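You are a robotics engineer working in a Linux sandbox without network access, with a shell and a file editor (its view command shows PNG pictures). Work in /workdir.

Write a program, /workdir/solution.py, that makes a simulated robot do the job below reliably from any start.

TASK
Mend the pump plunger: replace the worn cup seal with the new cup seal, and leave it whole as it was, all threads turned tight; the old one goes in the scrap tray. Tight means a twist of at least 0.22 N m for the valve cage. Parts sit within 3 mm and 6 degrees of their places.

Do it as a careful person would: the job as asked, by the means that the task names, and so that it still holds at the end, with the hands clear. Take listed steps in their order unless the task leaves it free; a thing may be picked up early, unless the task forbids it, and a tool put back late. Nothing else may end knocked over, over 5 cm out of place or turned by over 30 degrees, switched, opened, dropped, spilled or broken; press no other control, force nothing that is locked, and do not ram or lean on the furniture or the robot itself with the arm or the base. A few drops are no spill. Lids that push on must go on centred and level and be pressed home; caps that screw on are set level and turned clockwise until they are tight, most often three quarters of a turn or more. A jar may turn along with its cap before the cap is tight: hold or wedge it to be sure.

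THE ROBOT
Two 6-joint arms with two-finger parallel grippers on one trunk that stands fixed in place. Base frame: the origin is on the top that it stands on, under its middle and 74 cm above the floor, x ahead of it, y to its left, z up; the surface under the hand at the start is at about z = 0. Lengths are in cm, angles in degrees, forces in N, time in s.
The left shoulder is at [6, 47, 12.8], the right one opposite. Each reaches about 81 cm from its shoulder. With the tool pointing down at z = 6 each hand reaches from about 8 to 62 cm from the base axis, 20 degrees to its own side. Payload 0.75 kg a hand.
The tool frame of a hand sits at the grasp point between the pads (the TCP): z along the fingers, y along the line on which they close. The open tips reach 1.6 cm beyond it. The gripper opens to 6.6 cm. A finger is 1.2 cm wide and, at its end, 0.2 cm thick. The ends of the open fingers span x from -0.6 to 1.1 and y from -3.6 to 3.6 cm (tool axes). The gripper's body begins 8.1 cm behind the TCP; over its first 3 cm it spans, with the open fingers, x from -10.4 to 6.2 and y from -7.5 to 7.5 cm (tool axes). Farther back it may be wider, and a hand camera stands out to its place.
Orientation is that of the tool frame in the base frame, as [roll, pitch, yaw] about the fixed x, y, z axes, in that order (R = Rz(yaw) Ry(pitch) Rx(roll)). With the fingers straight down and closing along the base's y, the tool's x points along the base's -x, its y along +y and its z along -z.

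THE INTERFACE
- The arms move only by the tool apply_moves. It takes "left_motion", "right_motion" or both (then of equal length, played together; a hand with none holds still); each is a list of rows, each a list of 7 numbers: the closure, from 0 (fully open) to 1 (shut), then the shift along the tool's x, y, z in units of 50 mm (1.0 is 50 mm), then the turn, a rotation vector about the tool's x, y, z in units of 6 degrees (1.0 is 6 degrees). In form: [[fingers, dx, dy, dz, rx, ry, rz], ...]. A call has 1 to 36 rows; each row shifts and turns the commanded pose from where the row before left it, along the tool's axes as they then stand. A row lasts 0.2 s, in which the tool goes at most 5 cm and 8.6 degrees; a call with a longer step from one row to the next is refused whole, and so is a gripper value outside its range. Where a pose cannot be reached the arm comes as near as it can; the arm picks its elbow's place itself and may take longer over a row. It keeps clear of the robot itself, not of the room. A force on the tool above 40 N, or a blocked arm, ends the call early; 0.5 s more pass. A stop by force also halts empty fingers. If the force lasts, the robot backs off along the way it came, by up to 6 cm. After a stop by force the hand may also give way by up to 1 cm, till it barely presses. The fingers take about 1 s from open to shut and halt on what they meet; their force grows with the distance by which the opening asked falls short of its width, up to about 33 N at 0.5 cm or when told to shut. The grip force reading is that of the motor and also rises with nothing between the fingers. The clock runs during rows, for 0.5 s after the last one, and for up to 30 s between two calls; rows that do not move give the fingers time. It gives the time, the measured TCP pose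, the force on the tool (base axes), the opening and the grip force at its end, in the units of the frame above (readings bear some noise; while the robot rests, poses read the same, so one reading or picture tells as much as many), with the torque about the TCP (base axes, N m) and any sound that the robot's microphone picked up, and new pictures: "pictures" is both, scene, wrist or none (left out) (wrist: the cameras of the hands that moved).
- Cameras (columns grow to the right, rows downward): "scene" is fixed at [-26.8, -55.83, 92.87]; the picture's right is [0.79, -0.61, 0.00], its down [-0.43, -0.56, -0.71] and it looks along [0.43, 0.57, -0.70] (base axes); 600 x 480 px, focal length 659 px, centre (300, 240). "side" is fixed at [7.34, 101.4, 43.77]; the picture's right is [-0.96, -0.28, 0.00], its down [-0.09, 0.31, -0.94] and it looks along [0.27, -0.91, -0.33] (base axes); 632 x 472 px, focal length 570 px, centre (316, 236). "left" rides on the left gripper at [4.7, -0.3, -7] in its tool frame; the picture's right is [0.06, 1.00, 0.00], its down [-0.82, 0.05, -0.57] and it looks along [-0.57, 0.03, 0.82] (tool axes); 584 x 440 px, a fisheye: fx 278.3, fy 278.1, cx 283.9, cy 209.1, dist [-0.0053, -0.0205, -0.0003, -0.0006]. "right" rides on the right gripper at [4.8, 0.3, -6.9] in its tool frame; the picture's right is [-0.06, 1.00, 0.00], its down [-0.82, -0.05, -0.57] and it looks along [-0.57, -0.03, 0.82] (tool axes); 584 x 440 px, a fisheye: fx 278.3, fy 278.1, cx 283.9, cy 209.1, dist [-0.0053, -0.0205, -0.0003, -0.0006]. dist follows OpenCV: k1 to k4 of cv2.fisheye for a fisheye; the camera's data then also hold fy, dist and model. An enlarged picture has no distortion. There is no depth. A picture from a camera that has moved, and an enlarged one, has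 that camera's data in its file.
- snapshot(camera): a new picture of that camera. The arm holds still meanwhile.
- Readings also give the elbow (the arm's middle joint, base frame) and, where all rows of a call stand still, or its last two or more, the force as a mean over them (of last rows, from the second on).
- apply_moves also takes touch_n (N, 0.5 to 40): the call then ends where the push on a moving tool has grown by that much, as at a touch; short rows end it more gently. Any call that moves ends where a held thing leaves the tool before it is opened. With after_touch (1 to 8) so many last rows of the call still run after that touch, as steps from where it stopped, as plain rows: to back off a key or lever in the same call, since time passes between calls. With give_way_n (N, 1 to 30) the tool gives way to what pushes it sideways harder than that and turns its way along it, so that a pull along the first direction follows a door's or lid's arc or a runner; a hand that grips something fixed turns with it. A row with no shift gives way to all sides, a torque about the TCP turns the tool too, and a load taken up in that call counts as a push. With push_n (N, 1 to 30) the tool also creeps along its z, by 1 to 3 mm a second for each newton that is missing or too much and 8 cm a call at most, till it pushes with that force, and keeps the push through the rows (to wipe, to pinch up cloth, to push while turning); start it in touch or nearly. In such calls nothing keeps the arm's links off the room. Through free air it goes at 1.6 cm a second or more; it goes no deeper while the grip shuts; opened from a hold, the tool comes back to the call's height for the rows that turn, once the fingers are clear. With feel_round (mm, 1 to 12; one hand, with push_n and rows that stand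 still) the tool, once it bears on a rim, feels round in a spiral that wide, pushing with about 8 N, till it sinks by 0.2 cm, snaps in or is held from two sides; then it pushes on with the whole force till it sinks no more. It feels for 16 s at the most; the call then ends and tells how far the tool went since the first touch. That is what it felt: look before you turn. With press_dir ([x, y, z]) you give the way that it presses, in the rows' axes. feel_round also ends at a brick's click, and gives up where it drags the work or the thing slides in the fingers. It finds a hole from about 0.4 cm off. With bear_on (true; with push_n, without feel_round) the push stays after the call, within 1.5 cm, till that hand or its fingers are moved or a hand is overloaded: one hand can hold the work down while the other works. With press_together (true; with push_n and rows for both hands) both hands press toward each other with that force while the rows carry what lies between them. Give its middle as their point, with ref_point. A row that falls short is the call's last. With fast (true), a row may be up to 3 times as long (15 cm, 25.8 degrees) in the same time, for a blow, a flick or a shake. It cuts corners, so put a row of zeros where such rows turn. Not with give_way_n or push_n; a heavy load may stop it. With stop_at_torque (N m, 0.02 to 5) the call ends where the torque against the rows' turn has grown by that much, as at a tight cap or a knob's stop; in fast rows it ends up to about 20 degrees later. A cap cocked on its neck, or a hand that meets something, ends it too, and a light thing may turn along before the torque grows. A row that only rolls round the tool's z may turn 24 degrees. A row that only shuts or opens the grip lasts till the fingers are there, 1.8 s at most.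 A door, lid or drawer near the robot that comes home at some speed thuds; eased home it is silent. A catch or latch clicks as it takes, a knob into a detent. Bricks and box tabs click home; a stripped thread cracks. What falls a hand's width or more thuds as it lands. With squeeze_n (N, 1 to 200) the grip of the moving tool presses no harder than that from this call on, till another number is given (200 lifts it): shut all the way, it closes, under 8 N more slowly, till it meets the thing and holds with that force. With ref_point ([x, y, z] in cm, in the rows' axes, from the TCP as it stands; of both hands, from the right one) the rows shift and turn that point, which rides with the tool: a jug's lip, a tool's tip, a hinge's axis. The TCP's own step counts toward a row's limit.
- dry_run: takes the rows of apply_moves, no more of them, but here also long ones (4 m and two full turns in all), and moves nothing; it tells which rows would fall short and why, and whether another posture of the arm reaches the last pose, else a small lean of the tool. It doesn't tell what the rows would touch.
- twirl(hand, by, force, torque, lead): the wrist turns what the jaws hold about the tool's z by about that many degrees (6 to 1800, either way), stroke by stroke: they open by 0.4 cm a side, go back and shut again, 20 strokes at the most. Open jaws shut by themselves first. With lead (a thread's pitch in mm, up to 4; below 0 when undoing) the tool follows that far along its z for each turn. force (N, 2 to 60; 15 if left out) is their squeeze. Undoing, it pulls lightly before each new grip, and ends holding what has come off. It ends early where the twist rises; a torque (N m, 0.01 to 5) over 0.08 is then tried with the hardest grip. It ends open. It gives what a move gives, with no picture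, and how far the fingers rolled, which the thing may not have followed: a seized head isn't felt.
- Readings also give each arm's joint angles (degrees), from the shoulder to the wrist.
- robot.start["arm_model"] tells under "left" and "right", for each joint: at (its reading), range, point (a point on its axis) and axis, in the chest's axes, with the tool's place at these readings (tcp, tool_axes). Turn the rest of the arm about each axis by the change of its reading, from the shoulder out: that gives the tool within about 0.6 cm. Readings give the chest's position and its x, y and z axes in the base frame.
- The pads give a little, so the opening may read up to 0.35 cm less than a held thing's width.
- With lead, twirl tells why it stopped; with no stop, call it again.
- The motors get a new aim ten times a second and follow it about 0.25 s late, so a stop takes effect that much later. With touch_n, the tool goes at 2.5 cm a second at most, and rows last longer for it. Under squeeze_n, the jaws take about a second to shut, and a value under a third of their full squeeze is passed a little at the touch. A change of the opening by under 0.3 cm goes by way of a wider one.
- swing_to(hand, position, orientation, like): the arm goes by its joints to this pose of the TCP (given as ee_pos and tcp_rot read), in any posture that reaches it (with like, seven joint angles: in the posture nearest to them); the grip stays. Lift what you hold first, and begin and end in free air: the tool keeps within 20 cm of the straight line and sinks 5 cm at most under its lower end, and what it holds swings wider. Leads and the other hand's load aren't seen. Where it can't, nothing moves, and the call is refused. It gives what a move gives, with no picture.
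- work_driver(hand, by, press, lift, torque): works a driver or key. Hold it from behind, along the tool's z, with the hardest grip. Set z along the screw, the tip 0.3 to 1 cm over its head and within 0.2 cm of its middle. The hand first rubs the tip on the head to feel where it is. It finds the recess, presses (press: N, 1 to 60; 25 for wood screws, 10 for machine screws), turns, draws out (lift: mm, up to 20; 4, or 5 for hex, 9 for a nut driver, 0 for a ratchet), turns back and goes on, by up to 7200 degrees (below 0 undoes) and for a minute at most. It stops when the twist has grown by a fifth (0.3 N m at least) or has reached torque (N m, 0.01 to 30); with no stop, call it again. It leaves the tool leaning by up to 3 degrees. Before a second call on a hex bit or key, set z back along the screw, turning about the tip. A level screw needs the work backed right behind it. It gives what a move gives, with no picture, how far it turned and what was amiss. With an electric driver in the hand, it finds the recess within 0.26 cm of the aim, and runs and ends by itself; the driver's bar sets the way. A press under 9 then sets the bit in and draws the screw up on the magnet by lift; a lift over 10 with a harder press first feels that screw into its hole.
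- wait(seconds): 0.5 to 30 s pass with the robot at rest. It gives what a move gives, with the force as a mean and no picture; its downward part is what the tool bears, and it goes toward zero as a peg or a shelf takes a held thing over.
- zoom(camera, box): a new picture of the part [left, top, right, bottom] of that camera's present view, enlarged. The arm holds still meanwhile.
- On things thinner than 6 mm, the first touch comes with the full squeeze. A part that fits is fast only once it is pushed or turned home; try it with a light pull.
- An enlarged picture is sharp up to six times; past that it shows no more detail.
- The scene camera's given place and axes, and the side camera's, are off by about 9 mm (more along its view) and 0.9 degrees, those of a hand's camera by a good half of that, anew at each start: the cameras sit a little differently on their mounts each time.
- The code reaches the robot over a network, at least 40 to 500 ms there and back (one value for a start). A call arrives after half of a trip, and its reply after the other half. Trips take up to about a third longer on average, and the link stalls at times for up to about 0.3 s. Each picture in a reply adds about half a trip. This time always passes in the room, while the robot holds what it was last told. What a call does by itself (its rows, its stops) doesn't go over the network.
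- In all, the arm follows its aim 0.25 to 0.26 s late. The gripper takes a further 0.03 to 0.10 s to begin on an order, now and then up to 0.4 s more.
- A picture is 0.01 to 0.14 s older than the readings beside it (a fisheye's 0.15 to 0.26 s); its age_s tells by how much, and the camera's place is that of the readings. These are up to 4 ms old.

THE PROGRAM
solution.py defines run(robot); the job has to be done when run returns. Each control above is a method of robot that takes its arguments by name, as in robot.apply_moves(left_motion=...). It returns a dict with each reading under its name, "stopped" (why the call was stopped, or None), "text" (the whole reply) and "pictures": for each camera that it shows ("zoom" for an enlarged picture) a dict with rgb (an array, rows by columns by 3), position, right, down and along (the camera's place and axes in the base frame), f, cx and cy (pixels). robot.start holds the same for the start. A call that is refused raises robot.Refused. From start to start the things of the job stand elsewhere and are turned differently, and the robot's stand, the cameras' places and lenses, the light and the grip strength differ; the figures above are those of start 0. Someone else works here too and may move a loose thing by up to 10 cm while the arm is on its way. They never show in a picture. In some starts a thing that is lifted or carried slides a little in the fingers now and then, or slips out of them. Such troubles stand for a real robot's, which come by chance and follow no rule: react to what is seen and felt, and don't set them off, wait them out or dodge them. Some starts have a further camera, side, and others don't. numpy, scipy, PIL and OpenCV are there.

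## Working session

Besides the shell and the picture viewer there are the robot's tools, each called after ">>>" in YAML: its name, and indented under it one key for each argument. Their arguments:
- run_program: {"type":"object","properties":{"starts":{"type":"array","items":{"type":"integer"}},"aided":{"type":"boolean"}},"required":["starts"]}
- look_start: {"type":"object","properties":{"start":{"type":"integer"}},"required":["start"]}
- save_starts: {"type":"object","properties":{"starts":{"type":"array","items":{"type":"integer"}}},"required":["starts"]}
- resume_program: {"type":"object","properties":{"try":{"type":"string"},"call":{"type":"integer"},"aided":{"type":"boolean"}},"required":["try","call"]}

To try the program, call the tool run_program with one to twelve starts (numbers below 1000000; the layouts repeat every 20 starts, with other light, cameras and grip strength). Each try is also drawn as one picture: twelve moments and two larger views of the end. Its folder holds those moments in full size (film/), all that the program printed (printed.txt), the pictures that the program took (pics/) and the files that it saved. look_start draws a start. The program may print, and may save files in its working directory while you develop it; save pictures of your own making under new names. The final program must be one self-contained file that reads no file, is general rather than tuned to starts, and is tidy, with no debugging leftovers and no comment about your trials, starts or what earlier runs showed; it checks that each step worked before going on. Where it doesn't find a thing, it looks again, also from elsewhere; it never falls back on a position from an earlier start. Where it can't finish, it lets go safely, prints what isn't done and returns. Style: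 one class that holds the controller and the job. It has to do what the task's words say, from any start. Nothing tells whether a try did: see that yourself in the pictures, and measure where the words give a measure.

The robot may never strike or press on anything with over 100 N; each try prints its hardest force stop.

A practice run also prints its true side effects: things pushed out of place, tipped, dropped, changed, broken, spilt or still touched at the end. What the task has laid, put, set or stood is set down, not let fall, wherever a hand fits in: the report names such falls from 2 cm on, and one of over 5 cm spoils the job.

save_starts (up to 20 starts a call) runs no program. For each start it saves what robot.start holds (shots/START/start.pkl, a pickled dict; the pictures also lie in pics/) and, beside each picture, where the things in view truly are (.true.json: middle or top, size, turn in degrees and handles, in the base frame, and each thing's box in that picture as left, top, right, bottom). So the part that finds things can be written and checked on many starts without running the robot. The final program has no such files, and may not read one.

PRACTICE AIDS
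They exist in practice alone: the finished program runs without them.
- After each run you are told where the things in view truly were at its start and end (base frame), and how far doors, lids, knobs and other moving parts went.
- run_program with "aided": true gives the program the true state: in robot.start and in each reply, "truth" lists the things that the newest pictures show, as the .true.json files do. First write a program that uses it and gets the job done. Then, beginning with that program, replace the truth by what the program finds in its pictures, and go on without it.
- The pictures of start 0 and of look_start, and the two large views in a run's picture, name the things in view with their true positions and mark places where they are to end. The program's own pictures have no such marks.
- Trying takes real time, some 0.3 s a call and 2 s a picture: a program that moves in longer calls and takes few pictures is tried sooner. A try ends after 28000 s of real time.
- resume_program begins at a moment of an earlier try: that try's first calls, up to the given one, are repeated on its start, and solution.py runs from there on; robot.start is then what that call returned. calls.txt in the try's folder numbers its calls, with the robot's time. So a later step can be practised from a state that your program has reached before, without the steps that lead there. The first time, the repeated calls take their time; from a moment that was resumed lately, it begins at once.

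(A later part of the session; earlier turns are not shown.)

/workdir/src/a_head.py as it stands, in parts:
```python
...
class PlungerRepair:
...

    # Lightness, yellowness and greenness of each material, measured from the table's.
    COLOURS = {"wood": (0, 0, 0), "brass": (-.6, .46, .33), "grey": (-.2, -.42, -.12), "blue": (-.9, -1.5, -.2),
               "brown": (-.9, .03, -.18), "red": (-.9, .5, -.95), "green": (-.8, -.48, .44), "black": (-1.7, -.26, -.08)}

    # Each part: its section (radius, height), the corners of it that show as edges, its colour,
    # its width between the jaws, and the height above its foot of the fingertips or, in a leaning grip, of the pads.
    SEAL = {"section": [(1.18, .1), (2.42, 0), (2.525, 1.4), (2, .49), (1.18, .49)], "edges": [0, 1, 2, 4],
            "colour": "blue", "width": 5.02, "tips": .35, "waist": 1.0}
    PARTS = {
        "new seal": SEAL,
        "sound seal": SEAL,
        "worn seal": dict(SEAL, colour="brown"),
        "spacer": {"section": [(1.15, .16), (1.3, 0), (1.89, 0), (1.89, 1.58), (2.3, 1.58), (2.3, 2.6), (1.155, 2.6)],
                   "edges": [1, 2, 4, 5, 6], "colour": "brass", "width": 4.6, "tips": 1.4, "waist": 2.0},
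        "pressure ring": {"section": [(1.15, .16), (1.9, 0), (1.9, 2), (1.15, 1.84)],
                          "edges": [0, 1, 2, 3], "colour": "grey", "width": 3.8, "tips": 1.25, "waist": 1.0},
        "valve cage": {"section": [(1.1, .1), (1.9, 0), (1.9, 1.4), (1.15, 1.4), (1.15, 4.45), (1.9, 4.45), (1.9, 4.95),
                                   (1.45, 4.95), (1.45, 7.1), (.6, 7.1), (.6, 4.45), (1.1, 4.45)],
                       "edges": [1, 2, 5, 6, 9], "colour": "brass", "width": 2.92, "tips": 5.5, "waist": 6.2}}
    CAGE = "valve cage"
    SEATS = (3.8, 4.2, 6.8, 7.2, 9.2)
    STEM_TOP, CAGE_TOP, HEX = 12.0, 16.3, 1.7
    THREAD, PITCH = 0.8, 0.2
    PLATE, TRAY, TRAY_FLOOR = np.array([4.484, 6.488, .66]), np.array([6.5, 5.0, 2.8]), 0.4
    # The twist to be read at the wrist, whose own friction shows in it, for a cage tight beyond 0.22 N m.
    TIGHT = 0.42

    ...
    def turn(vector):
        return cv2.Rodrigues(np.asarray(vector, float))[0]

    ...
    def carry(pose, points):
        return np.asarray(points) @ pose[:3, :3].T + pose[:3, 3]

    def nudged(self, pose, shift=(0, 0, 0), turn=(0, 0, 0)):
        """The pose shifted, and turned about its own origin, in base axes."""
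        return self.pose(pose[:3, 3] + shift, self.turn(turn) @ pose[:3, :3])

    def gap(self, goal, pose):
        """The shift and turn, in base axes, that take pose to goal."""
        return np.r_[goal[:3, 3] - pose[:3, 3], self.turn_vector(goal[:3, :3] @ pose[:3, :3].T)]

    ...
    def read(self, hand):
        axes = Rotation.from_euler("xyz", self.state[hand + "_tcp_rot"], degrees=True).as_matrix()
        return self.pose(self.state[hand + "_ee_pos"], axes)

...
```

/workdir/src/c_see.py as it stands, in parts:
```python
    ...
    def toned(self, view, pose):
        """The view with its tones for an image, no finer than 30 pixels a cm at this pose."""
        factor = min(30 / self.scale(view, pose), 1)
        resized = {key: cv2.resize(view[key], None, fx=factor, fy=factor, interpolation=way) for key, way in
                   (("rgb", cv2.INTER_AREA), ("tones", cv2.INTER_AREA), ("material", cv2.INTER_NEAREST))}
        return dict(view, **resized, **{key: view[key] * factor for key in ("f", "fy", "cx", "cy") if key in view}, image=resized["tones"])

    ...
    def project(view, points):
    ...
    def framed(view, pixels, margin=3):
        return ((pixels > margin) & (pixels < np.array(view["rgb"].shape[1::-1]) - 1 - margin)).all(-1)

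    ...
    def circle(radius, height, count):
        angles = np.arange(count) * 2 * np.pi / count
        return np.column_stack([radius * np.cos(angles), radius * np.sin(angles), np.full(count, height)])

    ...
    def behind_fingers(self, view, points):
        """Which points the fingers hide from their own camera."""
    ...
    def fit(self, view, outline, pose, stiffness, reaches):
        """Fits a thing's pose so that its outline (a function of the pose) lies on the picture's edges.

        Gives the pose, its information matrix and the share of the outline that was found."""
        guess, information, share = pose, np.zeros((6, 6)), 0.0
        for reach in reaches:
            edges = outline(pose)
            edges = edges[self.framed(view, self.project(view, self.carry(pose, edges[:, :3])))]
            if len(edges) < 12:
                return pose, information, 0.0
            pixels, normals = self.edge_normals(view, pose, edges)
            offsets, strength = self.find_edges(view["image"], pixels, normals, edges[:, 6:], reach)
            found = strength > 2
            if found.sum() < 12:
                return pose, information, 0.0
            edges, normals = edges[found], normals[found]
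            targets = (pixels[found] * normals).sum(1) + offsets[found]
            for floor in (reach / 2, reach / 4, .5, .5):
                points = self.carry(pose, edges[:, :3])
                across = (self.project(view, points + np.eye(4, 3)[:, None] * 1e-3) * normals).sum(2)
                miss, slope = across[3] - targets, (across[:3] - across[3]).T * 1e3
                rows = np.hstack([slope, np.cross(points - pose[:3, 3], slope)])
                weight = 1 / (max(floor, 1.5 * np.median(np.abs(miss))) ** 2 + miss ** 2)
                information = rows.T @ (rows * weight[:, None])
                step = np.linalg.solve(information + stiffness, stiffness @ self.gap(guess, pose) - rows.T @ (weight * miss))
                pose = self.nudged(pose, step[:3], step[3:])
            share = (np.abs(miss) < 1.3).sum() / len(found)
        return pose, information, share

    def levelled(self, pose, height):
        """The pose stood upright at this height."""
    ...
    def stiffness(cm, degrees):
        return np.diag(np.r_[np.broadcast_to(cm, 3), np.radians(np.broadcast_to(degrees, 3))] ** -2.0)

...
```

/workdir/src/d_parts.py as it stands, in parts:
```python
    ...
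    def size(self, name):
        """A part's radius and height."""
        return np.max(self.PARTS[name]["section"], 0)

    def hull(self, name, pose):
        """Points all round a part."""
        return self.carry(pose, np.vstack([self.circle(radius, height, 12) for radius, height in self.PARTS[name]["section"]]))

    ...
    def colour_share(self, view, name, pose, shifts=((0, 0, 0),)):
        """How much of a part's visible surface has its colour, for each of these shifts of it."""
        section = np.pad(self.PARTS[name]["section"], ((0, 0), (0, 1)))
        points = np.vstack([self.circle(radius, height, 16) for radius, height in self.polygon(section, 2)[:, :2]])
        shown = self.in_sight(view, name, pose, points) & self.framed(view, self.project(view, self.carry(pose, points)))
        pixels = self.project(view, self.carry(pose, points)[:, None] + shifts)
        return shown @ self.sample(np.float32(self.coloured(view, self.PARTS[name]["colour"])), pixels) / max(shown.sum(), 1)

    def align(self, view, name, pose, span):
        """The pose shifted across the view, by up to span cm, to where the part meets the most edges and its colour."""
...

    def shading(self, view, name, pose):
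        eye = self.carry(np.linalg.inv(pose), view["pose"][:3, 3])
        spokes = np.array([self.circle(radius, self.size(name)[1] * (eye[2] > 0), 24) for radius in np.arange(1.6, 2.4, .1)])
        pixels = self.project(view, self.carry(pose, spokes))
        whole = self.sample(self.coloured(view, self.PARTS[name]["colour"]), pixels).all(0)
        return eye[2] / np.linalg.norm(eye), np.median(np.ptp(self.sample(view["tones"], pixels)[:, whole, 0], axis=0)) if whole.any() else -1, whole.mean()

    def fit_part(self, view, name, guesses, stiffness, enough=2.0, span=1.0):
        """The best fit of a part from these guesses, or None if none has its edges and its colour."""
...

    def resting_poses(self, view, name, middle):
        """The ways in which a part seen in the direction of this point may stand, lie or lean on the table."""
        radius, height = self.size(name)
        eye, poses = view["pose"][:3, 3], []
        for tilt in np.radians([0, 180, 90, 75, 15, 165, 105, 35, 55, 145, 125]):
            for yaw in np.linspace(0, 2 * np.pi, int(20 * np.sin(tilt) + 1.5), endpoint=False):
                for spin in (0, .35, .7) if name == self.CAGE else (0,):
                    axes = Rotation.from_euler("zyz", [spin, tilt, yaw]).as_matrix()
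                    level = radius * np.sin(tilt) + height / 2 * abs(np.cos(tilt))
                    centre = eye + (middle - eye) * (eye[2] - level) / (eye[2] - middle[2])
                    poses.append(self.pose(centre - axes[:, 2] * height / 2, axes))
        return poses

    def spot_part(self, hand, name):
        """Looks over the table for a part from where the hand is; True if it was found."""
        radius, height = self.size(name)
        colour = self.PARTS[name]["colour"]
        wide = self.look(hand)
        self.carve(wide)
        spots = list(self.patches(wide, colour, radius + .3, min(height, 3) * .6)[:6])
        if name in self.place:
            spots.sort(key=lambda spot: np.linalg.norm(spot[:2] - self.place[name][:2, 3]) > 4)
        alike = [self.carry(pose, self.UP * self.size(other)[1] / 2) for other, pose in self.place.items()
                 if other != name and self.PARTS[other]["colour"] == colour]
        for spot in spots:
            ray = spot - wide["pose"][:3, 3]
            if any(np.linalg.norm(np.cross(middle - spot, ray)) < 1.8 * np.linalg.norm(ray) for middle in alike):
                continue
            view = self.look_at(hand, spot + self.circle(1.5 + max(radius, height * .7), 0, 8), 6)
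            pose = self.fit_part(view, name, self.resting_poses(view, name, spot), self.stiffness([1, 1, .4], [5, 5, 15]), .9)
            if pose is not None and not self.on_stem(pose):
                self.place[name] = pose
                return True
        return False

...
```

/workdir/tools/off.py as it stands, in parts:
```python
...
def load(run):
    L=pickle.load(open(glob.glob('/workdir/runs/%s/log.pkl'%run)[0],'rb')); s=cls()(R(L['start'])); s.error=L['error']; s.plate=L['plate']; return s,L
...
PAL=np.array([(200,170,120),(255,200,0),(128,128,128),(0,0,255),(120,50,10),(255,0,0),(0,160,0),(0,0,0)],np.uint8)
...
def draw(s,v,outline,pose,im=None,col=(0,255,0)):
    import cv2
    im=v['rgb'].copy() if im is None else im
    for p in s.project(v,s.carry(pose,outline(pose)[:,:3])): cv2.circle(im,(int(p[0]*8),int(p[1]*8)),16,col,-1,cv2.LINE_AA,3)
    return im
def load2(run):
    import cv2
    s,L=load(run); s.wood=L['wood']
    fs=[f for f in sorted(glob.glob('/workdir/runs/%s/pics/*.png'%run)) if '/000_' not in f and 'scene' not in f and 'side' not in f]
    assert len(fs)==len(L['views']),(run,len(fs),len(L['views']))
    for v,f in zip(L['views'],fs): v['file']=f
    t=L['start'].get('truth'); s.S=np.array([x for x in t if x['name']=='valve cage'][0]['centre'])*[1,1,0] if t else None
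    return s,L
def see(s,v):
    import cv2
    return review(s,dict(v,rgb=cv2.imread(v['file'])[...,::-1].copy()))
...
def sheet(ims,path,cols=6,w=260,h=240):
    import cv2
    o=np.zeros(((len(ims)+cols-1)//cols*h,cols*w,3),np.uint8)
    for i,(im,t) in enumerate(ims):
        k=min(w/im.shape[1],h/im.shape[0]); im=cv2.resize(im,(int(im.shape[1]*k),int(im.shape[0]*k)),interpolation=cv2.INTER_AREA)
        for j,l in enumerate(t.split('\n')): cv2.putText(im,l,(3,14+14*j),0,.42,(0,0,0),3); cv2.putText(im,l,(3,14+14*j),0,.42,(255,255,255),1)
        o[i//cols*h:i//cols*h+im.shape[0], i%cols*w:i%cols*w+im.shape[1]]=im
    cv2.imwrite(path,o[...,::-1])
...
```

```bash
cd /workdir; python3 - <<'E'
import re
p='src/d_parts.py'; t=open(p).read()
a=t.index('    def shading('); b=t.index('    def resting_poses(')
t=t[:a]+'''    def fit_part(self, view, name, guesses, stiffness, enough, span=1.0, rounds=0):
        """The best fit of a part from these guesses, or None if none has its edges and its colour.

        Each further round starts anew from the best fits, tipped a little every way."""
        view, middle = self.toned(view, guesses[0]), self.pose(self.UP * self.size(name)[1] / 2)
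        if "seal" in name:
            view["image"] = view["image"] * np.float32([.2, 1, 2])
        outline, fits = partial(self.part_outline, view, name), []
        for _ in range(rounds + 1):
            for guess in guesses:
                pose, _, share = self.fit(view, outline, self.align(view, name, guess, span), stiffness, (7, 4, 3, 2))
                fits.append((share * min(self.colour_share(view, name, pose)[0] / self.PARTS[name]["tinted"], 1), pose))
                self.tried = fits
                if fits[-1][0] > enough:
                    return pose
            fits.sort(key=lambda fit: -fit[0])
            span, guesses = .5, [pose @ middle @ self.pose(-middle[:3, 3] @ self.turn(-turn), self.turn(turn))
                                 for score, pose in fits[:4] if score > .3 for turn in np.vstack([np.eye(4, 3), -np.eye(3)]) * .12]
        return fits[0][1] if fits[0][0] > .55 else None

'''+t[b:]
t=t.replace('self.stiffness([1, 1, .4], [5, 5, 15]), .9)','self.stiffness([1, 1, .4], [5, 5, 15]), .9, 2.2, 3)')
open(p,'w').write(t)
p='src/a_head.py'; t=open(p).read()
t=t.replace('"colour": "blue", "width"','"colour": "blue", "tinted": .6, "width"').replace('"colour": "brass", "width"','"colour": "brass", "tinted": .7, "width"').replace('"colour": "grey", "width"','"colour": "grey", "tinted": .3, "width"')
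open(p,'w').write(t)
E
cat > /tmp/b4.py <<'E'
# general search on every zoom of a fallen part; stores all hypotheses
import sys,time; sys.path.insert(0,'/workdir/tools')
from off import *
from multiprocessing import Pool
def job(run):
    s,L=load2(run); res=[]; rng=np.random.default_rng(1)
    for v in L['views']:
        if 'case' in v and v['case'][3]=='zoom':
            name,c,tilt,_=v['case']
            if not eval(sys.argv[1]): continue
            w=see(s,v); t=time.time()
            if np.hypot(*(c-s.plate[:3,3])[:2])<1: continue
            px=s.project(w,c+s.circle(2.5,0,8))
            if not s.framed(w,px).all() or s.behind_fingers(w,c+s.circle(2.,0,8)).mean()>.2: continue
            s.fit_part(w,name,s.resting_poses(w,name,c+rng.normal(0,.7,3)*[1,1,0]),s.stiffness([1,1,.4],[5,5,15]),.9,2.2,3)
            res.append((run,v['n'],name,c,tilt,s.tried,time.time()-t,w['pose'][:3,3]))
    return res
if __name__=='__main__':
    import cv2; cv2.setNumThreads(1)
    res=sum(Pool(2).map(job,[r.split('/')[-1] for r in sorted(glob.glob('/workdir/runs/012_*'))],1),[])
    pickle.dump(res,open('/tmp/b4.pkl','wb')); print(len(res),np.mean([r[6] for r in res]),len(res[0][5]))
E
cat > /tmp/b5.py <<'E'
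import pickle,numpy as np,sys
np.set_printoptions(precision=1,suppress=True,linewidth=200)
H={'valve cage':7.1,'spacer':2.6,'pressure ring':2}
res=pickle.load(open('/tmp/b4.pkl','rb')); n=0
for run,k,name,c,tilt,tried,t,eye in res:
    err=lambda p:p[:3,3]+p[:3,2]*H.get(name,1.4)/2-c
    def ok(x):
        p=x[1]; tl=np.degrees(np.arccos(np.clip(p[2,2],-1,1))); e=err(p)
        d=abs(tl-tilt) if 'ring' not in name else min(abs(tl-tilt),abs(180-tl-tilt))
        return d<12 and np.linalg.norm(e)<1.3
    def f(x): return 'tilt %3d sc %.2f e%s'%(np.degrees(np.arccos(np.clip(x[1][2,2],-1,1))),x[0],err(x[1]))
    key=lambda x:x[0]
    good=[x for x in tried if ok(x)]; bad=[x for x in tried if not ok(x)]
    g=max(good,key=key) if good else None; b=max(bad,key=key) if bad else None
    if len(sys.argv)>1 or g is None or (b and key(g)<key(b)) or g[0]<.62:
        n+=1; print(run[9:],k,name[:8],tilt,'d%.0f'%np.linalg.norm(eye-c),'| G',f(g) if g else None,'| B',f(b) if b else None)
print(n,len(res))
E
export OMP_NUM_THREADS=1; time python3 /tmp/b4.py "'seal' not in name and tilt>8" && python3 /tmp/b5.py all
```

```text
66 10.822259657310717 483
0 109 valve ca 91 d30 | G tilt  91 sc 0.74 e[0.1 0.  0. ] | B tilt 104 sc 0.33 e[-0.2 -0.1  0.6]
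0 112 valve ca 91 d29 | G tilt  91 sc 0.63 e[ 0.2 -0.1  0. ] | B tilt  78 sc 0.40 e[ 0.1 -0.   0.1]
0 115 valve ca 91 d24 | G tilt  93 sc 0.63 e[ 0.  -0.   0.2] | B tilt 179 sc 0.37 e[-1.3 -0.4  0.8]
0 168 pressure 180 d31 | G tilt   0 sc 0.99 e[-0.   0.   0.3] | B None
0 171 pressure 180 d26 | G tilt  11 sc 0.91 e[-0.  -0.1  0.2] | B tilt  86 sc 0.49 e[-0.1  0.   0.4]
0 232 spacer 75 d27 | G tilt  74 sc 0.70 e[ 0.  -0.  -0.3] | B tilt  89 sc 0.38 e[-0.2  0.3 -0.1]
0 235 spacer 75 d29 | G tilt  74 sc 0.66 e[ 0.  -0.  -0.3] | B tilt  87 sc 0.47 e[-0.2  0.2  0.7]
0 238 spacer 75 d24 | G tilt  74 sc 0.68 e[ 0.1 -0.  -0.2] | B tilt  89 sc 0.43 e[-0.1  0.2  0.1]
1 90 valve ca 91 d38 | G tilt  91 sc 0.75 e[-0.1 -0.  -0.1] | B tilt  31 sc 0.42 e[1.6 0.7 2.1]
1 93 valve ca 91 d29 | G tilt  92 sc 0.62 e[0.1 0.1 0.2] | B tilt  55 sc 0.33 e[ 0.3 -0.   1.2]
1 96 valve ca 91 d28 | G tilt  94 sc 0.58 e[0.  0.1 0.2] | B tilt   3 sc 0.46 e[0.1 0.2 2.1]
1 146 pressure 90 d28 | G tilt  97 sc 0.57 e[ 0.6 -0.  -0.9] | B tilt  73 sc 0.65 e[ 0.8 -0.9 -0.6]
1 149 pressure 90 d29 | G tilt  91 sc 0.81 e[-0.   0.   0.2] | B tilt 122 sc 0.28 e[0.8 0.2 1.5]
1 152 pressure 90 d25 | G tilt  80 sc 0.61 e[ 0.4  0.1 -0.6] | B tilt  77 sc 0.55 e[ 0.5  0.1 -0.5]
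1 257 spacer 180 d28 | G tilt 179 sc 0.90 e[ 0.   0.1 -0. ] | B tilt   7 sc 0.61 e[-0.   0.1 -0.2]
1 260 spacer 180 d30 | G tilt 177 sc 0.51 e[ 0.1  0.1 -0.3] | B tilt  24 sc 0.66 e[-0.2 -0.3  0.9]
1 263 spacer 180 d26 | G tilt 178 sc 0.65 e[-0.1 -0.1 -0.5] | B tilt  22 sc 0.55 e[ 0.2 -0.1 -0.8]
10 86 valve ca 91 d30 | G tilt  89 sc 0.62 e[-0.1 -0.  -0.1] | B tilt 164 sc 0.38 e[-2.2  0.2  1.9]
10 89 valve ca 91 d31 | G tilt  91 sc 0.72 e[-0.2  0.  -0.1] | B tilt  42 sc 0.48 e[0.8 0.8 0.6]
10 92 valve ca 91 d24 | G tilt  92 sc 0.62 e[-0.2  0.  -0.2] | B tilt 166 sc 0.39 e[1.  0.9 2.9]
10 126 pressure 180 d28 | G tilt  10 sc 0.91 e[-0.1 -0.1  0.3] | B tilt  89 sc 0.46 e[-0.3 -0.1  0.6]
10 129 pressure 180 d31 | G tilt   0 sc 0.99 e[-0.1 -0.   0.2] | B None
10 132 pressure 180 d26 | G tilt   0 sc 1.00 e[-0.1  0.1  0.1] | B None
11 91 valve ca 91 d30 | G tilt  91 sc 0.74 e[-0.  -0.1 -0. ] | B tilt 103 sc 0.39 e[-0.4  0.2  1. ]
11 94 valve ca 91 d25 | G tilt  93 sc 0.56 e[ 0.  -0.1  0.1] | B tilt  75 sc 0.36 e[-0.1 -0.  -0.2]
11 110 pressure 180 d29 | G tilt   0 sc 0.98 e[-0.1  0.   0.3] | B None
11 113 pressure 180 d31 | G tilt   0 sc 0.96 e[-0.1 -0.1  0.4] | B None
11 116 pressure 180 d26 | G tilt   0 sc 0.95 e[-0.  -0.1  0.2] | B None
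11 177 spacer 180 d31 | G tilt 177 sc 0.75 e[-0.  -0.  -0.1] | B tilt   5 sc 0.72 e[-0.3  0.   0.1]
11 180 spacer 180 d26 | G tilt 179 sc 0.90 e[-0.1 -0.1  0. ] | B tilt   0 sc 0.60 e[-0.2 -0.1  0.1]
2 90 valve ca 91 d33 | G tilt  92 sc 0.78 e[ 0.  -0.1 -0. ] | B tilt 146 sc 0.49 e[3.5 0.3 3.3]
2 93 valve ca 91 d30 | G tilt  94 sc 0.72 e[-0.2  0.1 -0.4] | B tilt 103 sc 0.39 e[0.1 0.3 0.2]
2 96 valve ca 91 d29 | G tilt  91 sc 0.68 e[ 0.   0.1 -0.1] | B tilt  88 sc 0.35 e[-1.5  1.1 -0.2]
3 109 valve ca 91 d30 | G tilt  93 sc 0.82 e[-0.1  0.1 -0.1] | B tilt  77 sc 0.38 e[0.  0.2 0.1]
3 112 valve ca 91 d25 | G tilt  86 sc 0.60 e[ 0.   0.  -0.3] | B tilt 104 sc 0.36 e[-0.1  0.   0.3]
3 221 spacer 180 d36 | G tilt 177 sc 0.82 e[0.1 0.1 0. ] | B tilt 166 sc 0.47 e[0.2 0.4 0.4]
3 224 spacer 180 d32 | G tilt 173 sc 0.67 e[-0.1  0.1 -0.4] | B tilt   5 sc 0.80 e[-0.2  0.2  0.4]
3 227 spacer 180 d37 | G tilt 179 sc 0.94 e[-0.1  0.1  0.3] | B tilt   6 sc 0.67 e[-0.1  0.2 -0.2]
4 90 valve ca 91 d36 | G tilt  91 sc 0.79 e[ 0.   0.1 -0.1] | B tilt 104 sc 0.44 e[-0.6 -0.6  1. ]
4 93 valve ca 91 d30 | G tilt  90 sc 0.61 e[ 0.1 -0.2  0.1] | B tilt   1 sc 0.37 e[-0.1  1.5  1. ]
4 96 valve ca 91 d25 | G tilt  89 sc 0.54 e[ 0.2 -0.1  0. ] | B tilt 103 sc 0.36 e[ 0.1 -0.   0.5]
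4 228 spacer 180 d30 | G tilt 179 sc 0.95 e[-0.1 -0.1  0.2] | B tilt   5 sc 0.57 e[-0.3 -0.1  0.1]
4 231 spacer 180 d31 | G tilt 179 sc 0.77 e[-0.  -0.1  0.1] | B tilt  15 sc 0.44 e[0.1 0.  0.3]
4 234 spacer 180 d26 | G tilt 179 sc 0.91 e[-0.  -0.   0.2] | B tilt 163 sc 0.42 e[0.1 0.3 0.5]
5 92 valve ca 180 d28 | G tilt 179 sc 0.84 e[ 0.1 -0.1  0.2] | B tilt 167 sc 0.78 e[-0.3  0.5  0.3]
5 95 valve ca 180 d27 | G tilt 179 sc 0.91 e[ 0.  -0.1  0.2] | B tilt  11 sc 0.26 e[-0.1 -0.5  1.2]
5 138 pressure 180 d29 | G tilt  10 sc 0.84 e[-0.1  0.1  0.2] | B tilt  13 sc 0.93 e[-0.   0.2  0.2]
5 141 pressure 180 d31 | G tilt  10 sc 0.89 e[ 0.1 -0.1  0.3] | B tilt  12 sc 0.91 e[0.1 0.  0.3]
5 144 pressure 180 d26 | G tilt   7 sc 0.91 e[-0.1 -0.   0.3] | B tilt  91 sc 0.43 e[-0.  -0.1  0.4]
5 224 spacer 75 d30 | G tilt  74 sc 0.68 e[ 0.1  0.  -0.3] | B tilt  90 sc 0.42 e[ 0.  -0.1  0. ]
5 227 spacer 75 d25 | G tilt  74 sc 0.79 e[ 0.1 -0.1 -0.3] | B tilt 103 sc 0.47 e[ 0.1 -0.3  0.5]
8 90 valve ca 91 d33 | G tilt  89 sc 0.66 e[-0.3 -0.1  0.3] | B tilt  84 sc 0.43 e[ 0.4  0.7 -1.1]
8 93 valve ca 91 d29 | G tilt  91 sc 0.64 e[-0.1 -0.  -0.1] | B tilt  77 sc 0.35 e[-0.5  0.1  0.3]
8 96 valve ca 91 d24 | G tilt  92 sc 0.66 e[-0.1  0.  -0. ] | B tilt 176 sc 0.40 e[ 0.9 -1.4  0.7]
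8 112 pressure 90 d29 | G tilt  90 sc 0.71 e[-0.2 -0.1 -0. ] | B tilt 150 sc 0.38 e[-0.2  0.3 -0.5]
8 115 pressure 90 d29 | G tilt  94 sc 0.70 e[ 0.2 -0.1 -0.5] | B tilt  75 sc 0.54 e[ 0.6  0.  -0.6]
8 118 pressure 90 d24 | G tilt  84 sc 0.55 e[-0.4  0.  -0.2] | B tilt 110 sc 0.69 e[-1.   0.2 -0.4]
8 180 spacer 180 d27 | G tilt 179 sc 0.93 e[-0.   0.   0.2] | B tilt   0 sc 0.62 e[-0.1  0.   0.3]
8 183 spacer 180 d32 | G tilt 179 sc 0.91 e[-0.   0.   0.1] | B tilt  32 sc 0.56 e[-0.5  0.6  0.9]
8 186 spacer 180 d24 | G tilt 179 sc 0.93 e[-0.2 -0.   0.6] | B tilt 165 sc 0.63 e[-0.3 -0.2  1.8]
9 87 valve ca 91 d43 | G tilt  91 sc 0.82 e[ 0.   0.2 -0.1] | B tilt 106 sc 0.42 e[0.5 0.4 0.1]
9 90 valve ca 91 d31 | G tilt  92 sc 0.65 e[0.1 0.1 0.1] | B tilt  20 sc 0.45 e[0.7 0.2 1.1]
9 93 valve ca 91 d25 | G tilt  91 sc 0.75 e[0.  0.1 0.1] | B tilt  16 sc 0.40 e[ 0.3 -0.4  1.2]
9 188 spacer 180 d28 | G tilt 179 sc 0.93 e[-0.2  0.   0.6] | B tilt   1 sc 0.73 e[-0.1  0.   0. ]
9 191 spacer 180 d30 | G tilt 178 sc 0.53 e[-0.1  0.1 -0.4] | B tilt   3 sc 0.78 e[0.1 0.  0.1]
9 194 spacer 180 d25 | G tilt 179 sc 0.92 e[-0.1  0.1  0.5] | B tilt 163 sc 0.55 e[-0.   0.3  0.2]
66 66
real	6m5.882s
user	10m48.594s
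sys	1m0.478s
```

```bash
cd /workdir; python3 - <<'E'
p='src/d_parts.py'; t=open(p).read()
a=t.index('    def fit_part('); b=t.index('    def spot_part(')
t=t[:a]+'''    def fit_part(self, view, name, guesses, stiffness, enough, span=1.0, rounds=0):
        """The best fit of a part from these guesses: how well it has the part's edges and colour, and its pose.

        Each further round starts anew from poses scattered about the best fits."""
        view, chance = self.toned(view, guesses[0]), np.random.default_rng(0)
        if "seal" in name:
            view["image"] = view["image"] * np.float32([.2, 1, 2])
        outline, fits = partial(self.part_outline, view, name), []
        for _ in range(rounds + 1):
            for guess in guesses:
                pose, _, share = self.fit(view, outline, self.align(view, name, guess, span), stiffness, (7, 4, 3, 2))
                fits.append((share * min(self.colour_share(view, name, pose)[0] / self.PARTS[name]["tinted"], 1), pose))
                self.tried = fits
                if fits[-1][0] > enough:
                    return fits[-1]
            fits.sort(key=lambda fit: -fit[0])
            span, guesses = .8, [self.nudged(pose, *chance.normal(0, .35 * np.diag(stiffness).reshape(2, 3) ** -.5))
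                                 for score, pose in fits[:4] * 6 if score > .3]
        return fits[0]

    def resting_poses(self, view, name, middle, tilts):
        """The poses, at these tilts, of a part on the table that is seen in the direction of this point."""
        eye, height, poses = view["pose"][:3, 3], self.size(name)[1], []
        for tilt in np.radians(tilts):
            for yaw in np.linspace(0, 2 * np.pi, int(20 * np.sin(tilt) + 1.5), endpoint=False):
                for spin in (0, .35, .7) if name == self.CAGE else (0,):
                    pose = self.pose(axes=Rotation.from_euler("zyz", [spin, tilt, yaw]).as_matrix()) @ self.pose(-height / 2 * self.UP)
                    level = -self.hull(name, pose)[:, 2].min()
                    poses.append(self.nudged(pose, eye + (middle - eye) * (eye[2] - level) / (eye[2] - middle[2])))
        return poses

'''+t[b:]
open(p,'w').write(t)
p='src/a_head.py'; t=open(p).read()
t=t.replace('"waist": 1.0}\n    PARTS','"waist": 1.0, "rests": (0, 180, 85)}\n    PARTS').replace('"waist": 2.0}','"waist": 2.0, "rests": (0, 180, 75)}').replace('"tips": 1.25, "waist": 1.0}','"tips": 1.25, "waist": 1.0, "rests": (0, 90)}').replace('"waist": 6.2}','"waist": 6.2, "rests": (0, 180, 91)}')
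open(p,'w').write(t)
p='/tmp/b4.py'; t=open(p).read()
t=t.replace("*[1,1,0]),s.stiffness([1,1,.4],[5,5,15]),.9,2.2,3)","*[1,1,0],s.PARTS[name]['rests']),s.stiffness([1,1,.1],[.3,.3,15]),.9,2.2,3)")
open(p,'w').write(t)
E
export OMP_NUM_THREADS=1; time python3 /tmp/b4.py "True" && python3 /tmp/b5.py
```

```text
168 2.0523611590975808 141
0 112 valve ca 91 d29 | G tilt  90 sc 0.58 e[ 0.2 -0.   0.1] | B tilt   0 sc 0.27 e[1.6 1.1 1. ]
0 115 valve ca 91 d24 | G tilt  92 sc 0.58 e[ 0.1 -0.   0.2] | B tilt 179 sc 0.31 e[0.8 0.5 2.1]
0 168 pressure 180 d31 | G tilt   0 sc 0.15 e[-0.  -0.   0.1] | B tilt  89 sc 0.47 e[-0.   0.3  1.6]
0 188 sound se 170 d28 | G tilt 179 sc 0.68 e[ 0.1 -0.  -0.3] | B tilt   1 sc 0.88 e[ 0.1 -0.1 -0.6]
0 194 sound se 170 d25 | G tilt 179 sc 0.56 e[-0.1  0.2 -0.9] | B tilt 179 sc 0.51 e[-0.1  0.3 -1.3]
0 215 spacer 0 d30 | G tilt   0 sc 0.09 e[ 0.1 -0.2 -0.5] | B tilt  75 sc 0.39 e[-0.  -0.2  0.8]
0 235 spacer 75 d29 | G tilt  74 sc 0.61 e[ 0.  -0.  -0.2] | B tilt   0 sc 0.27 e[ 0.3 -0.3 -1.1]
0 274 worn sea 24 d28 | G None | B tilt 179 sc 0.54 e[ 0.1 -0.1 -0.5]
0 277 worn sea 24 d30 | G None | B tilt 179 sc 0.54 e[ 0.1 -0.1 -0.5]
0 280 worn sea 24 d25 | G None | B tilt   0 sc 0.55 e[ 0.4  0.  -1.6]
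0 298 new seal 46 d28 | G None | B tilt  84 sc 0.48 e[ 0.  -0.1 -0.1]
0 301 new seal 46 d29 | G None | B tilt  85 sc 0.35 e[-1.8 -1.7  2. ]
0 304 new seal 46 d24 | G None | B tilt  85 sc 0.38 e[-1.6 -2.  -1.7]
1 93 valve ca 91 d29 | G tilt  91 sc 0.61 e[0.1 0.1 0.1] | B tilt   0 sc 0.24 e[-0.3  0.3  1.7]
1 96 valve ca 91 d28 | G tilt  90 sc 0.59 e[ 0.2  0.1 -0.7] | B tilt   0 sc 0.44 e[0.  0.2 2.1]
1 124 pressure 0 d32 | G tilt   0 sc 0.01 e[ 0.   0.1 -0.1] | B tilt  89 sc 0.39 e[0.3 0.1 0.9]
1 146 pressure 90 d28 | G tilt  90 sc 0.52 e[-0.   0.1  0.2] | B tilt   0 sc 0.16 e[ 0.3 -0.  -1.1]
1 188 sound se 169 d31 | G tilt 179 sc 0.58 e[ 0.1 -0.1 -0.3] | B tilt   0 sc 0.48 e[-0.   0.  -0.5]
1 285 worn sea 38 d27 | G None | B tilt  85 sc 0.45 e[ 0.3 -0.2  0.4]
1 288 worn sea 38 d30 | G None | B tilt  85 sc 0.47 e[ 0.   0.  -0.1]
1 291 worn sea 38 d24 | G None | B tilt 179 sc 0.43 e[-0.5  0.3 -1.9]
1 312 new seal 11 d30 | G tilt   0 sc 0.17 e[-0.   0.  -0.4] | B tilt 179 sc 0.68 e[-0.1  0.  -0.8]
10 92 valve ca 91 d24 | G tilt  91 sc 0.56 e[-0.2  0.  -0.1] | B tilt   0 sc 0.22 e[-1.9 -0.4  0.6]
10 196 spacer 0 d33 | G tilt   0 sc 0.17 e[ 0.1  0.1 -0.4] | B tilt  75 sc 0.29 e[-0.1  0.2  0.4]
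10 219 spacer 0 d30 | G tilt   0 sc 0.30 e[-0.  -0.  -0.3] | B tilt  75 sc 0.37 e[-0.1  0.   1. ]
10 236 spacer 0 d29 | G tilt   0 sc 0.18 e[ 0.1 -0.1 -0.5] | B tilt  75 sc 0.41 e[ 0.  -0.   0.8]
10 254 worn sea 165 d29 | G None | B tilt 179 sc 0.64 e[-0.  -0.1 -0.2]
10 257 worn sea 165 d31 | G None | B tilt 179 sc 0.63 e[ 0.1 -0.1 -0.6]
10 260 worn sea 165 d25 | G None | B tilt   0 sc 0.61 e[-0.3  0.6 -1.3]
10 277 new seal 52 d28 | G None | B tilt   0 sc 0.43 e[ 0.2 -0.2 -1.1]
10 280 new seal 52 d29 | G None | B tilt  85 sc 0.36 e[ 0.7 -1.1 -0.9]
10 283 new seal 52 d24 | G None | B tilt  85 sc 0.38 e[ 0.   0.1 -0.1]
11 94 valve ca 91 d25 | G tilt  91 sc 0.53 e[-0.1  0.1 -0.4] | B tilt 179 sc 0.16 e[-2.2 -0.4  1.2]
11 116 pressure 180 d26 | G tilt   0 sc 0.38 e[-0.1 -0.  -0.2] | B tilt  90 sc 0.47 e[ 0.  -0.2  1. ]
11 133 sound se 22 d29 | G None | B tilt   0 sc 0.63 e[-0.   0.5 -0.8]
11 136 sound se 22 d31 | G None | B tilt   0 sc 0.58 e[-0.3  0.1 -1. ]
11 139 sound se 22 d26 | G None | B tilt 179 sc 0.57 e[-0.1  0.1 -0.3]
11 157 spacer 0 d30 | G None | B tilt 179 sc 0.49 e[-0.1 -0.1  1.8]
11 180 spacer 180 d26 | G tilt 179 sc 0.61 e[ 0.3  0.1 -0.8] | B tilt   0 sc 0.64 e[-0.1 -0.1 -0.3]
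11 198 worn sea 180 d29 | G tilt 179 sc 0.54 e[ 0.2  0.3 -1.1] | B tilt   0 sc 0.62 e[ 0.1  0.2 -0.9]
11 201 worn sea 180 d31 | G tilt 179 sc 0.07 e[ 0.  -0.  -0.2] | B tilt   0 sc 0.79 e[-0.1 -0.  -0.9]
11 252 new seal 71 d29 | G None | B tilt  84 sc 0.40 e[-0.   0.2  0.2]
11 255 new seal 71 d30 | G None | B tilt  85 sc 0.57 e[-0.  -0.5 -0.5]
11 258 new seal 71 d25 | G None | B tilt  84 sc 0.41 e[-0.1 -1.   1. ]
2 96 valve ca 91 d29 | G tilt  90 sc 0.59 e[ 0.1  0.1 -0.1] | B tilt   0 sc 0.28 e[-0.2  0.2  1.8]
3 112 valve ca 91 d25 | G tilt  90 sc 0.60 e[-0.1  0.   0. ] | B tilt  91 sc 0.32 e[-1.6 -0.  -0.7]
3 183 sound se 10 d26 | G None | B tilt 179 sc 0.62 e[-0.1 -0.4 -1.5]
3 224 spacer 180 d32 | G tilt 179 sc 0.63 e[ 0.1  0.1 -1. ] | B tilt   1 sc 0.70 e[ 0.   0.1 -1.6]
3 227 spacer 180 d37 | G tilt 179 sc 0.68 e[ 0.  -0.2 -0.8] | B tilt   1 sc 0.70 e[-0.1  0.1 -1. ]
3 301 new seal 180 d31 | G tilt 179 sc 0.13 e[-0.1 -0.2 -0.5] | B tilt   0 sc 0.53 e[-0.   0.  -0.3]
4 93 valve ca 91 d30 | G tilt  90 sc 0.62 e[ 0.1 -0.2  0. ] | B tilt 179 sc 0.31 e[-0.4  1.5  1.2]
4 96 valve ca 91 d25 | G tilt  89 sc 0.55 e[ 0.2 -0.1  0. ] | B tilt   0 sc 0.23 e[-0.1  1.2  2.2]
4 228 spacer 180 d30 | G tilt 179 sc 0.61 e[ 0.1 -0.  -0.4] | B tilt   0 sc 0.66 e[-0.1 -0.1 -1.4]
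4 252 worn sea 0 d31 | G tilt   0 sc 0.23 e[ 0.1 -0.2 -0.4] | B tilt 179 sc 0.51 e[ 0.  -0.   0.4]
5 95 valve ca 180 d27 | G tilt 179 sc 0.02 e[-0.  -0.2 -0.6] | B tilt   0 sc 0.19 e[ 0.7  0.1 -1.1]
5 144 pressure 180 d26 | G tilt   0 sc 0.40 e[-0.  -0.  -0.4] | B tilt  89 sc 0.47 e[ 0.  -0.1  0.5]
5 161 sound se 57 d29 | G None | B tilt  84 sc 0.36 e[ 0.1 -0.8 -0.8]
5 164 sound se 57 d29 | G None | B tilt  85 sc 0.43 e[-0.   0.4 -0.4]
5 167 sound se 57 d26 | G None | B tilt  85 sc 0.57 e[0.2 0.1 0.1]
8 93 valve ca 91 d29 | G tilt  91 sc 0.62 e[ 0.1  0.1 -0.6] | B tilt 179 sc 0.32 e[-0.2  0.2  1.4]
8 115 pressure 90 d29 | G tilt  90 sc 0.51 e[ 0.1  0.  -0.5] | B tilt   0 sc 0.22 e[-0.2  0.  -1.3]
8 118 pressure 90 d24 | G tilt  90 sc 0.52 e[-0.3 -0.1 -0.1] | B tilt   0 sc 0.27 e[-0.4  0.8 -0.6]
8 139 sound se 165 d29 | G None | B tilt   0 sc 0.56 e[-0.1  0.  -0.1]
8 142 sound se 165 d29 | G None | B tilt   0 sc 0.53 e[ 0.5 -0.  -1.8]
8 145 sound se 165 d24 | G None | B tilt   0 sc 0.73 e[-0.2  0.1 -0.1]
8 180 spacer 180 d27 | G tilt 179 sc 0.66 e[ 0.   0.  -0.1] | B tilt   0 sc 0.71 e[-0.   0.   0.1]
8 183 spacer 180 d32 | G tilt 179 sc 0.46 e[ 0.3 -0.1 -0.7] | B tilt   0 sc 0.57 e[ 0.   0.  -0.8]
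8 204 worn sea 45 d28 | G None | B tilt  84 sc 0.61 e[-0.3 -0.1 -0.2]
8 207 worn sea 45 d28 | G None | B tilt  85 sc 0.48 e[-0.1  0.1 -0.6]
8 210 worn sea 45 d24 | G None | B tilt 179 sc 0.48 e[-0.  -0.5 -1.3]
8 228 new seal 19 d31 | G None | B tilt   0 sc 0.73 e[ 0.2 -0.3 -0.7]
8 231 new seal 19 d31 | G None | B tilt 179 sc 0.62 e[ 0.  -0.1 -0.5]
8 234 new seal 19 d26 | G None | B tilt 179 sc 0.67 e[-0.   0.  -0.3]
9 160 sound se 35 d27 | G None | B tilt 179 sc 0.57 e[ 0.1 -0.  -0.7]
9 163 sound se 35 d30 | G None | B tilt 179 sc 0.68 e[ 0.2  0.1 -1. ]
9 166 sound se 35 d26 | G None | B tilt   0 sc 0.39 e[-0.  -0.3  0.2]
9 236 worn sea 161 d29 | G None | B tilt 179 sc 0.43 e[-0.  -0.4 -1. ]
9 239 worn sea 161 d31 | G None | B tilt 179 sc 0.55 e[-0.1 -0.1 -0.2]
9 242 worn sea 161 d27 | G None | B tilt   0 sc 0.75 e[ 0.  -0.  -0.2]
79 168
real	3m3.229s
user	5m31.017s
sys	0m18.863s
```

```bash
cd /workdir; cat > /tmp/b6.py <<'E'
import sys; sys.path.insert(0,'/workdir/tools')
from off import *
from functools import partial
res={(r[0][9:],r[1]):r for r in pickle.load(open('/tmp/b4.pkl','rb'))}; ims=[]
for a in sys.argv[1:]:
    r,k=a.split(':'); run,k,name,c,tilt,tried,t,eye=res[r,int(k)]
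    s,L=load2(run); w=see(s,[v for v in L['views'] if v['n']==k][0])
    tl=lambda x:np.degrees(np.arccos(np.clip(x[1][2,2],-1,1)))
    x=max([x for x in tried if abs(tl(x)-tilt)<12 or 'ring' in name and abs(180-tl(x)-tilt)<12] or tried,key=lambda x:x[0])
    im=draw(s,w,partial(s.part_outline,w,name),x[1])
    ims.append((im,a+' %.2f col %.2f'%(x[0],s.colour_share(w,name,x[1])[0]))); ims.append((PAL[w['material']],''))
sheet(ims,'/tmp/a.png',6,260,240)
E
python3 /tmp/b6.py 1:124 0:215 0:168 5:95 11:201 3:301 4:252 10:196 8:183
```

```text
(no output)
```

View /tmp/a.png

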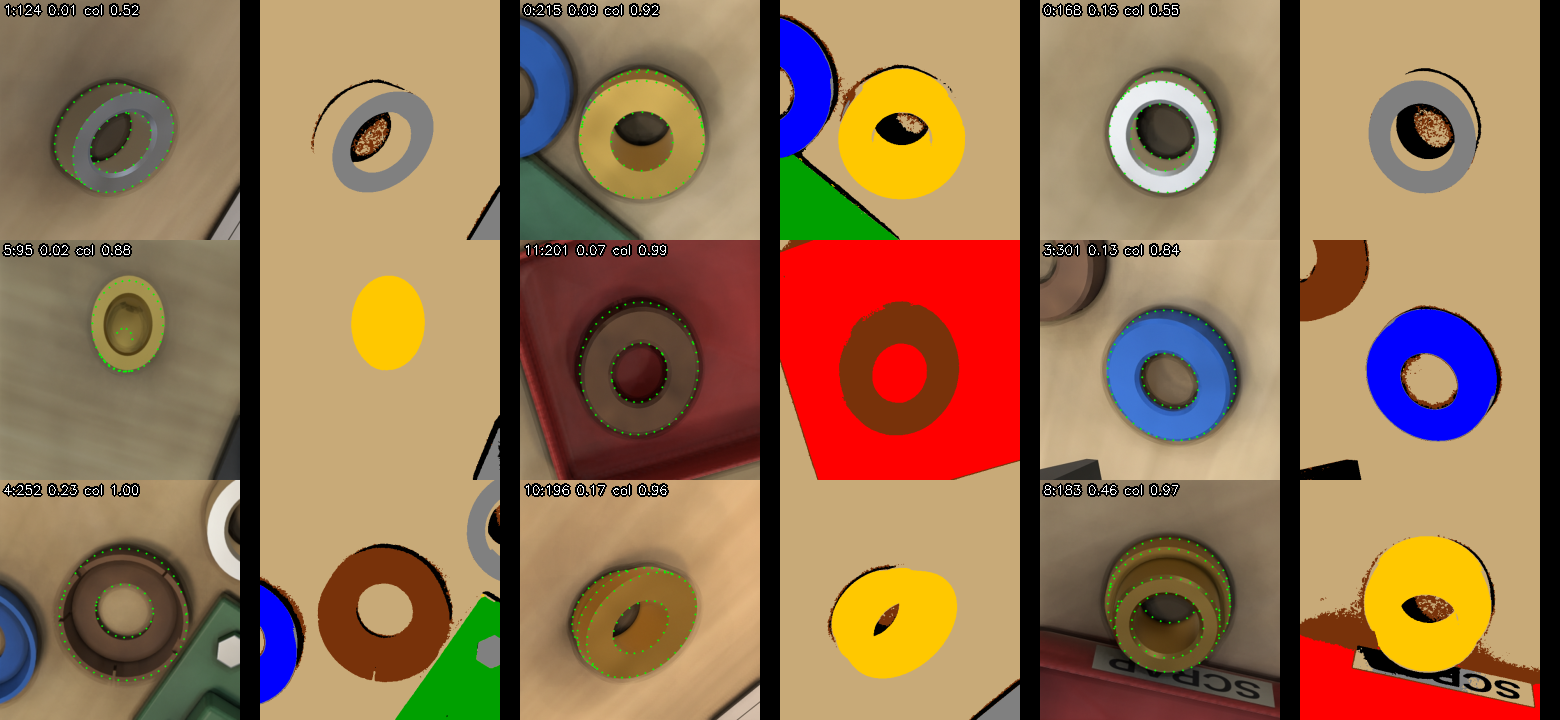

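```bash
cd /workdir; python3 - <<'E'
p='src/c_see.py'; t=open(p).read()
a=t.index('            edges, normals = edges[found], normals[found]'); b=t.index('        return pose, information, share\n\n    def levelled')
t=t[:a]+'''            points, offsets = self.carry(pose, edges[found, :3]), offsets[found]
            across = (self.project(view, points + np.eye(4, 3)[:, None] * 1e-3) * normals[found]).sum(2)
            slope = (across[:3] - across[3]).T * 1e3
            rows, pull, miss = np.hstack([slope, np.cross(points - pose[:3, 3], slope)]), stiffness @ self.gap(guess, pose), offsets
            for floor in (reach / 2, reach / 4, .5, .5):
                weighted = rows.T / (max(floor, 1.5 * np.median(np.abs(miss))) ** 2 + miss ** 2)
                information = weighted @ rows
                step = np.linalg.solve(information + stiffness, pull + weighted @ offsets)
                miss = offsets - rows @ step
            pose, share = self.nudged(pose, step[:3], step[3:]), (np.abs(miss) < 1.3).sum() / len(found)
'''+t[b:]
open(p,'w').write(t)
p='/tmp/b4.py'; t=open(p).read()
t=t.replace("s.stiffness([1,1,.1],[.3,.3,15])","s.stiffness([1,1,.3],[.5,.5,15])")
open(p,'w').write(t)
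E
export OMP_NUM_THREADS=1; time python3 /tmp/b4.py "tilt in (0,1,75,85,90,91,179,180)" && python3 /tmp/b5.py
```

```text
117 1.7470388758895743 141
0 112 valve ca 91 d29 | G tilt  91 sc 0.59 e[0.1 0.1 0.1] | B tilt   0 sc 0.23 e[1.6 1.1 0.9]
0 115 valve ca 91 d24 | G tilt  92 sc 0.56 e[ 0.1 -0.1  0.2] | B tilt  90 sc 0.30 e[-1.5 -0.7 -1.6]
0 235 spacer 75 d29 | G tilt  74 sc 0.60 e[ 0.  -0.  -0.2] | B tilt  75 sc 0.39 e[ 0.  -0.1 -1.5]
1 96 valve ca 91 d28 | G tilt  89 sc 0.62 e[ 0.2  0.1 -0.7] | B tilt   0 sc 0.39 e[0.  0.3 1.5]
1 146 pressure 90 d28 | G tilt  90 sc 0.52 e[0.  0.  0.1] | B tilt   0 sc 0.16 e[ 0.2 -0.  -1. ]
10 92 valve ca 91 d24 | G tilt  90 sc 0.57 e[-0.2  0.1 -0. ] | B tilt   0 sc 0.26 e[-1.9 -0.4  0.8]
11 94 valve ca 91 d25 | G tilt  93 sc 0.49 e[-0.  -0.1  0.1] | B tilt  91 sc 0.14 e[-1.6 -0.6 -0.6]
2 96 valve ca 91 d29 | G tilt  91 sc 0.58 e[ 0.1  0.1 -0.1] | B tilt 179 sc 0.28 e[ 1.  -0.7  1.8]
3 112 valve ca 91 d25 | G tilt  91 sc 0.62 e[ 0.2  0.1 -0.7] | B tilt  91 sc 0.32 e[-1.6 -0.  -0.5]
4 93 valve ca 91 d30 | G tilt  90 sc 0.60 e[ 0.1 -0.2  0.1] | B tilt 179 sc 0.31 e[-0.4  1.5  1.3]
4 96 valve ca 91 d25 | G tilt  89 sc 0.56 e[ 0.2 -0.1 -0. ] | B tilt   0 sc 0.25 e[-0.1  1.2  1.9]
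8 115 pressure 90 d29 | G tilt  92 sc 0.55 e[ 0.3  0.1 -0.6] | B tilt   0 sc 0.27 e[-0.3 -0.  -1.3]
8 118 pressure 90 d24 | G tilt  90 sc 0.45 e[-0.2 -0.1  0. ] | B tilt  90 sc 0.34 e[-0.7  0.3 -1.2]
13 117
real	1m49.119s
user	3m12.511s
sys	0m16.383s
```

```bash
cd /workdir; sed -i "s/; ims.append((PAL\[w\['material'\]\],''))//; s/6,260,240/3,530,480/" /tmp/b6.py; python3 /tmp/b6.py 0:112 11:94 4:96 8:118 1:146 0:235
```

```text
(no output)
```

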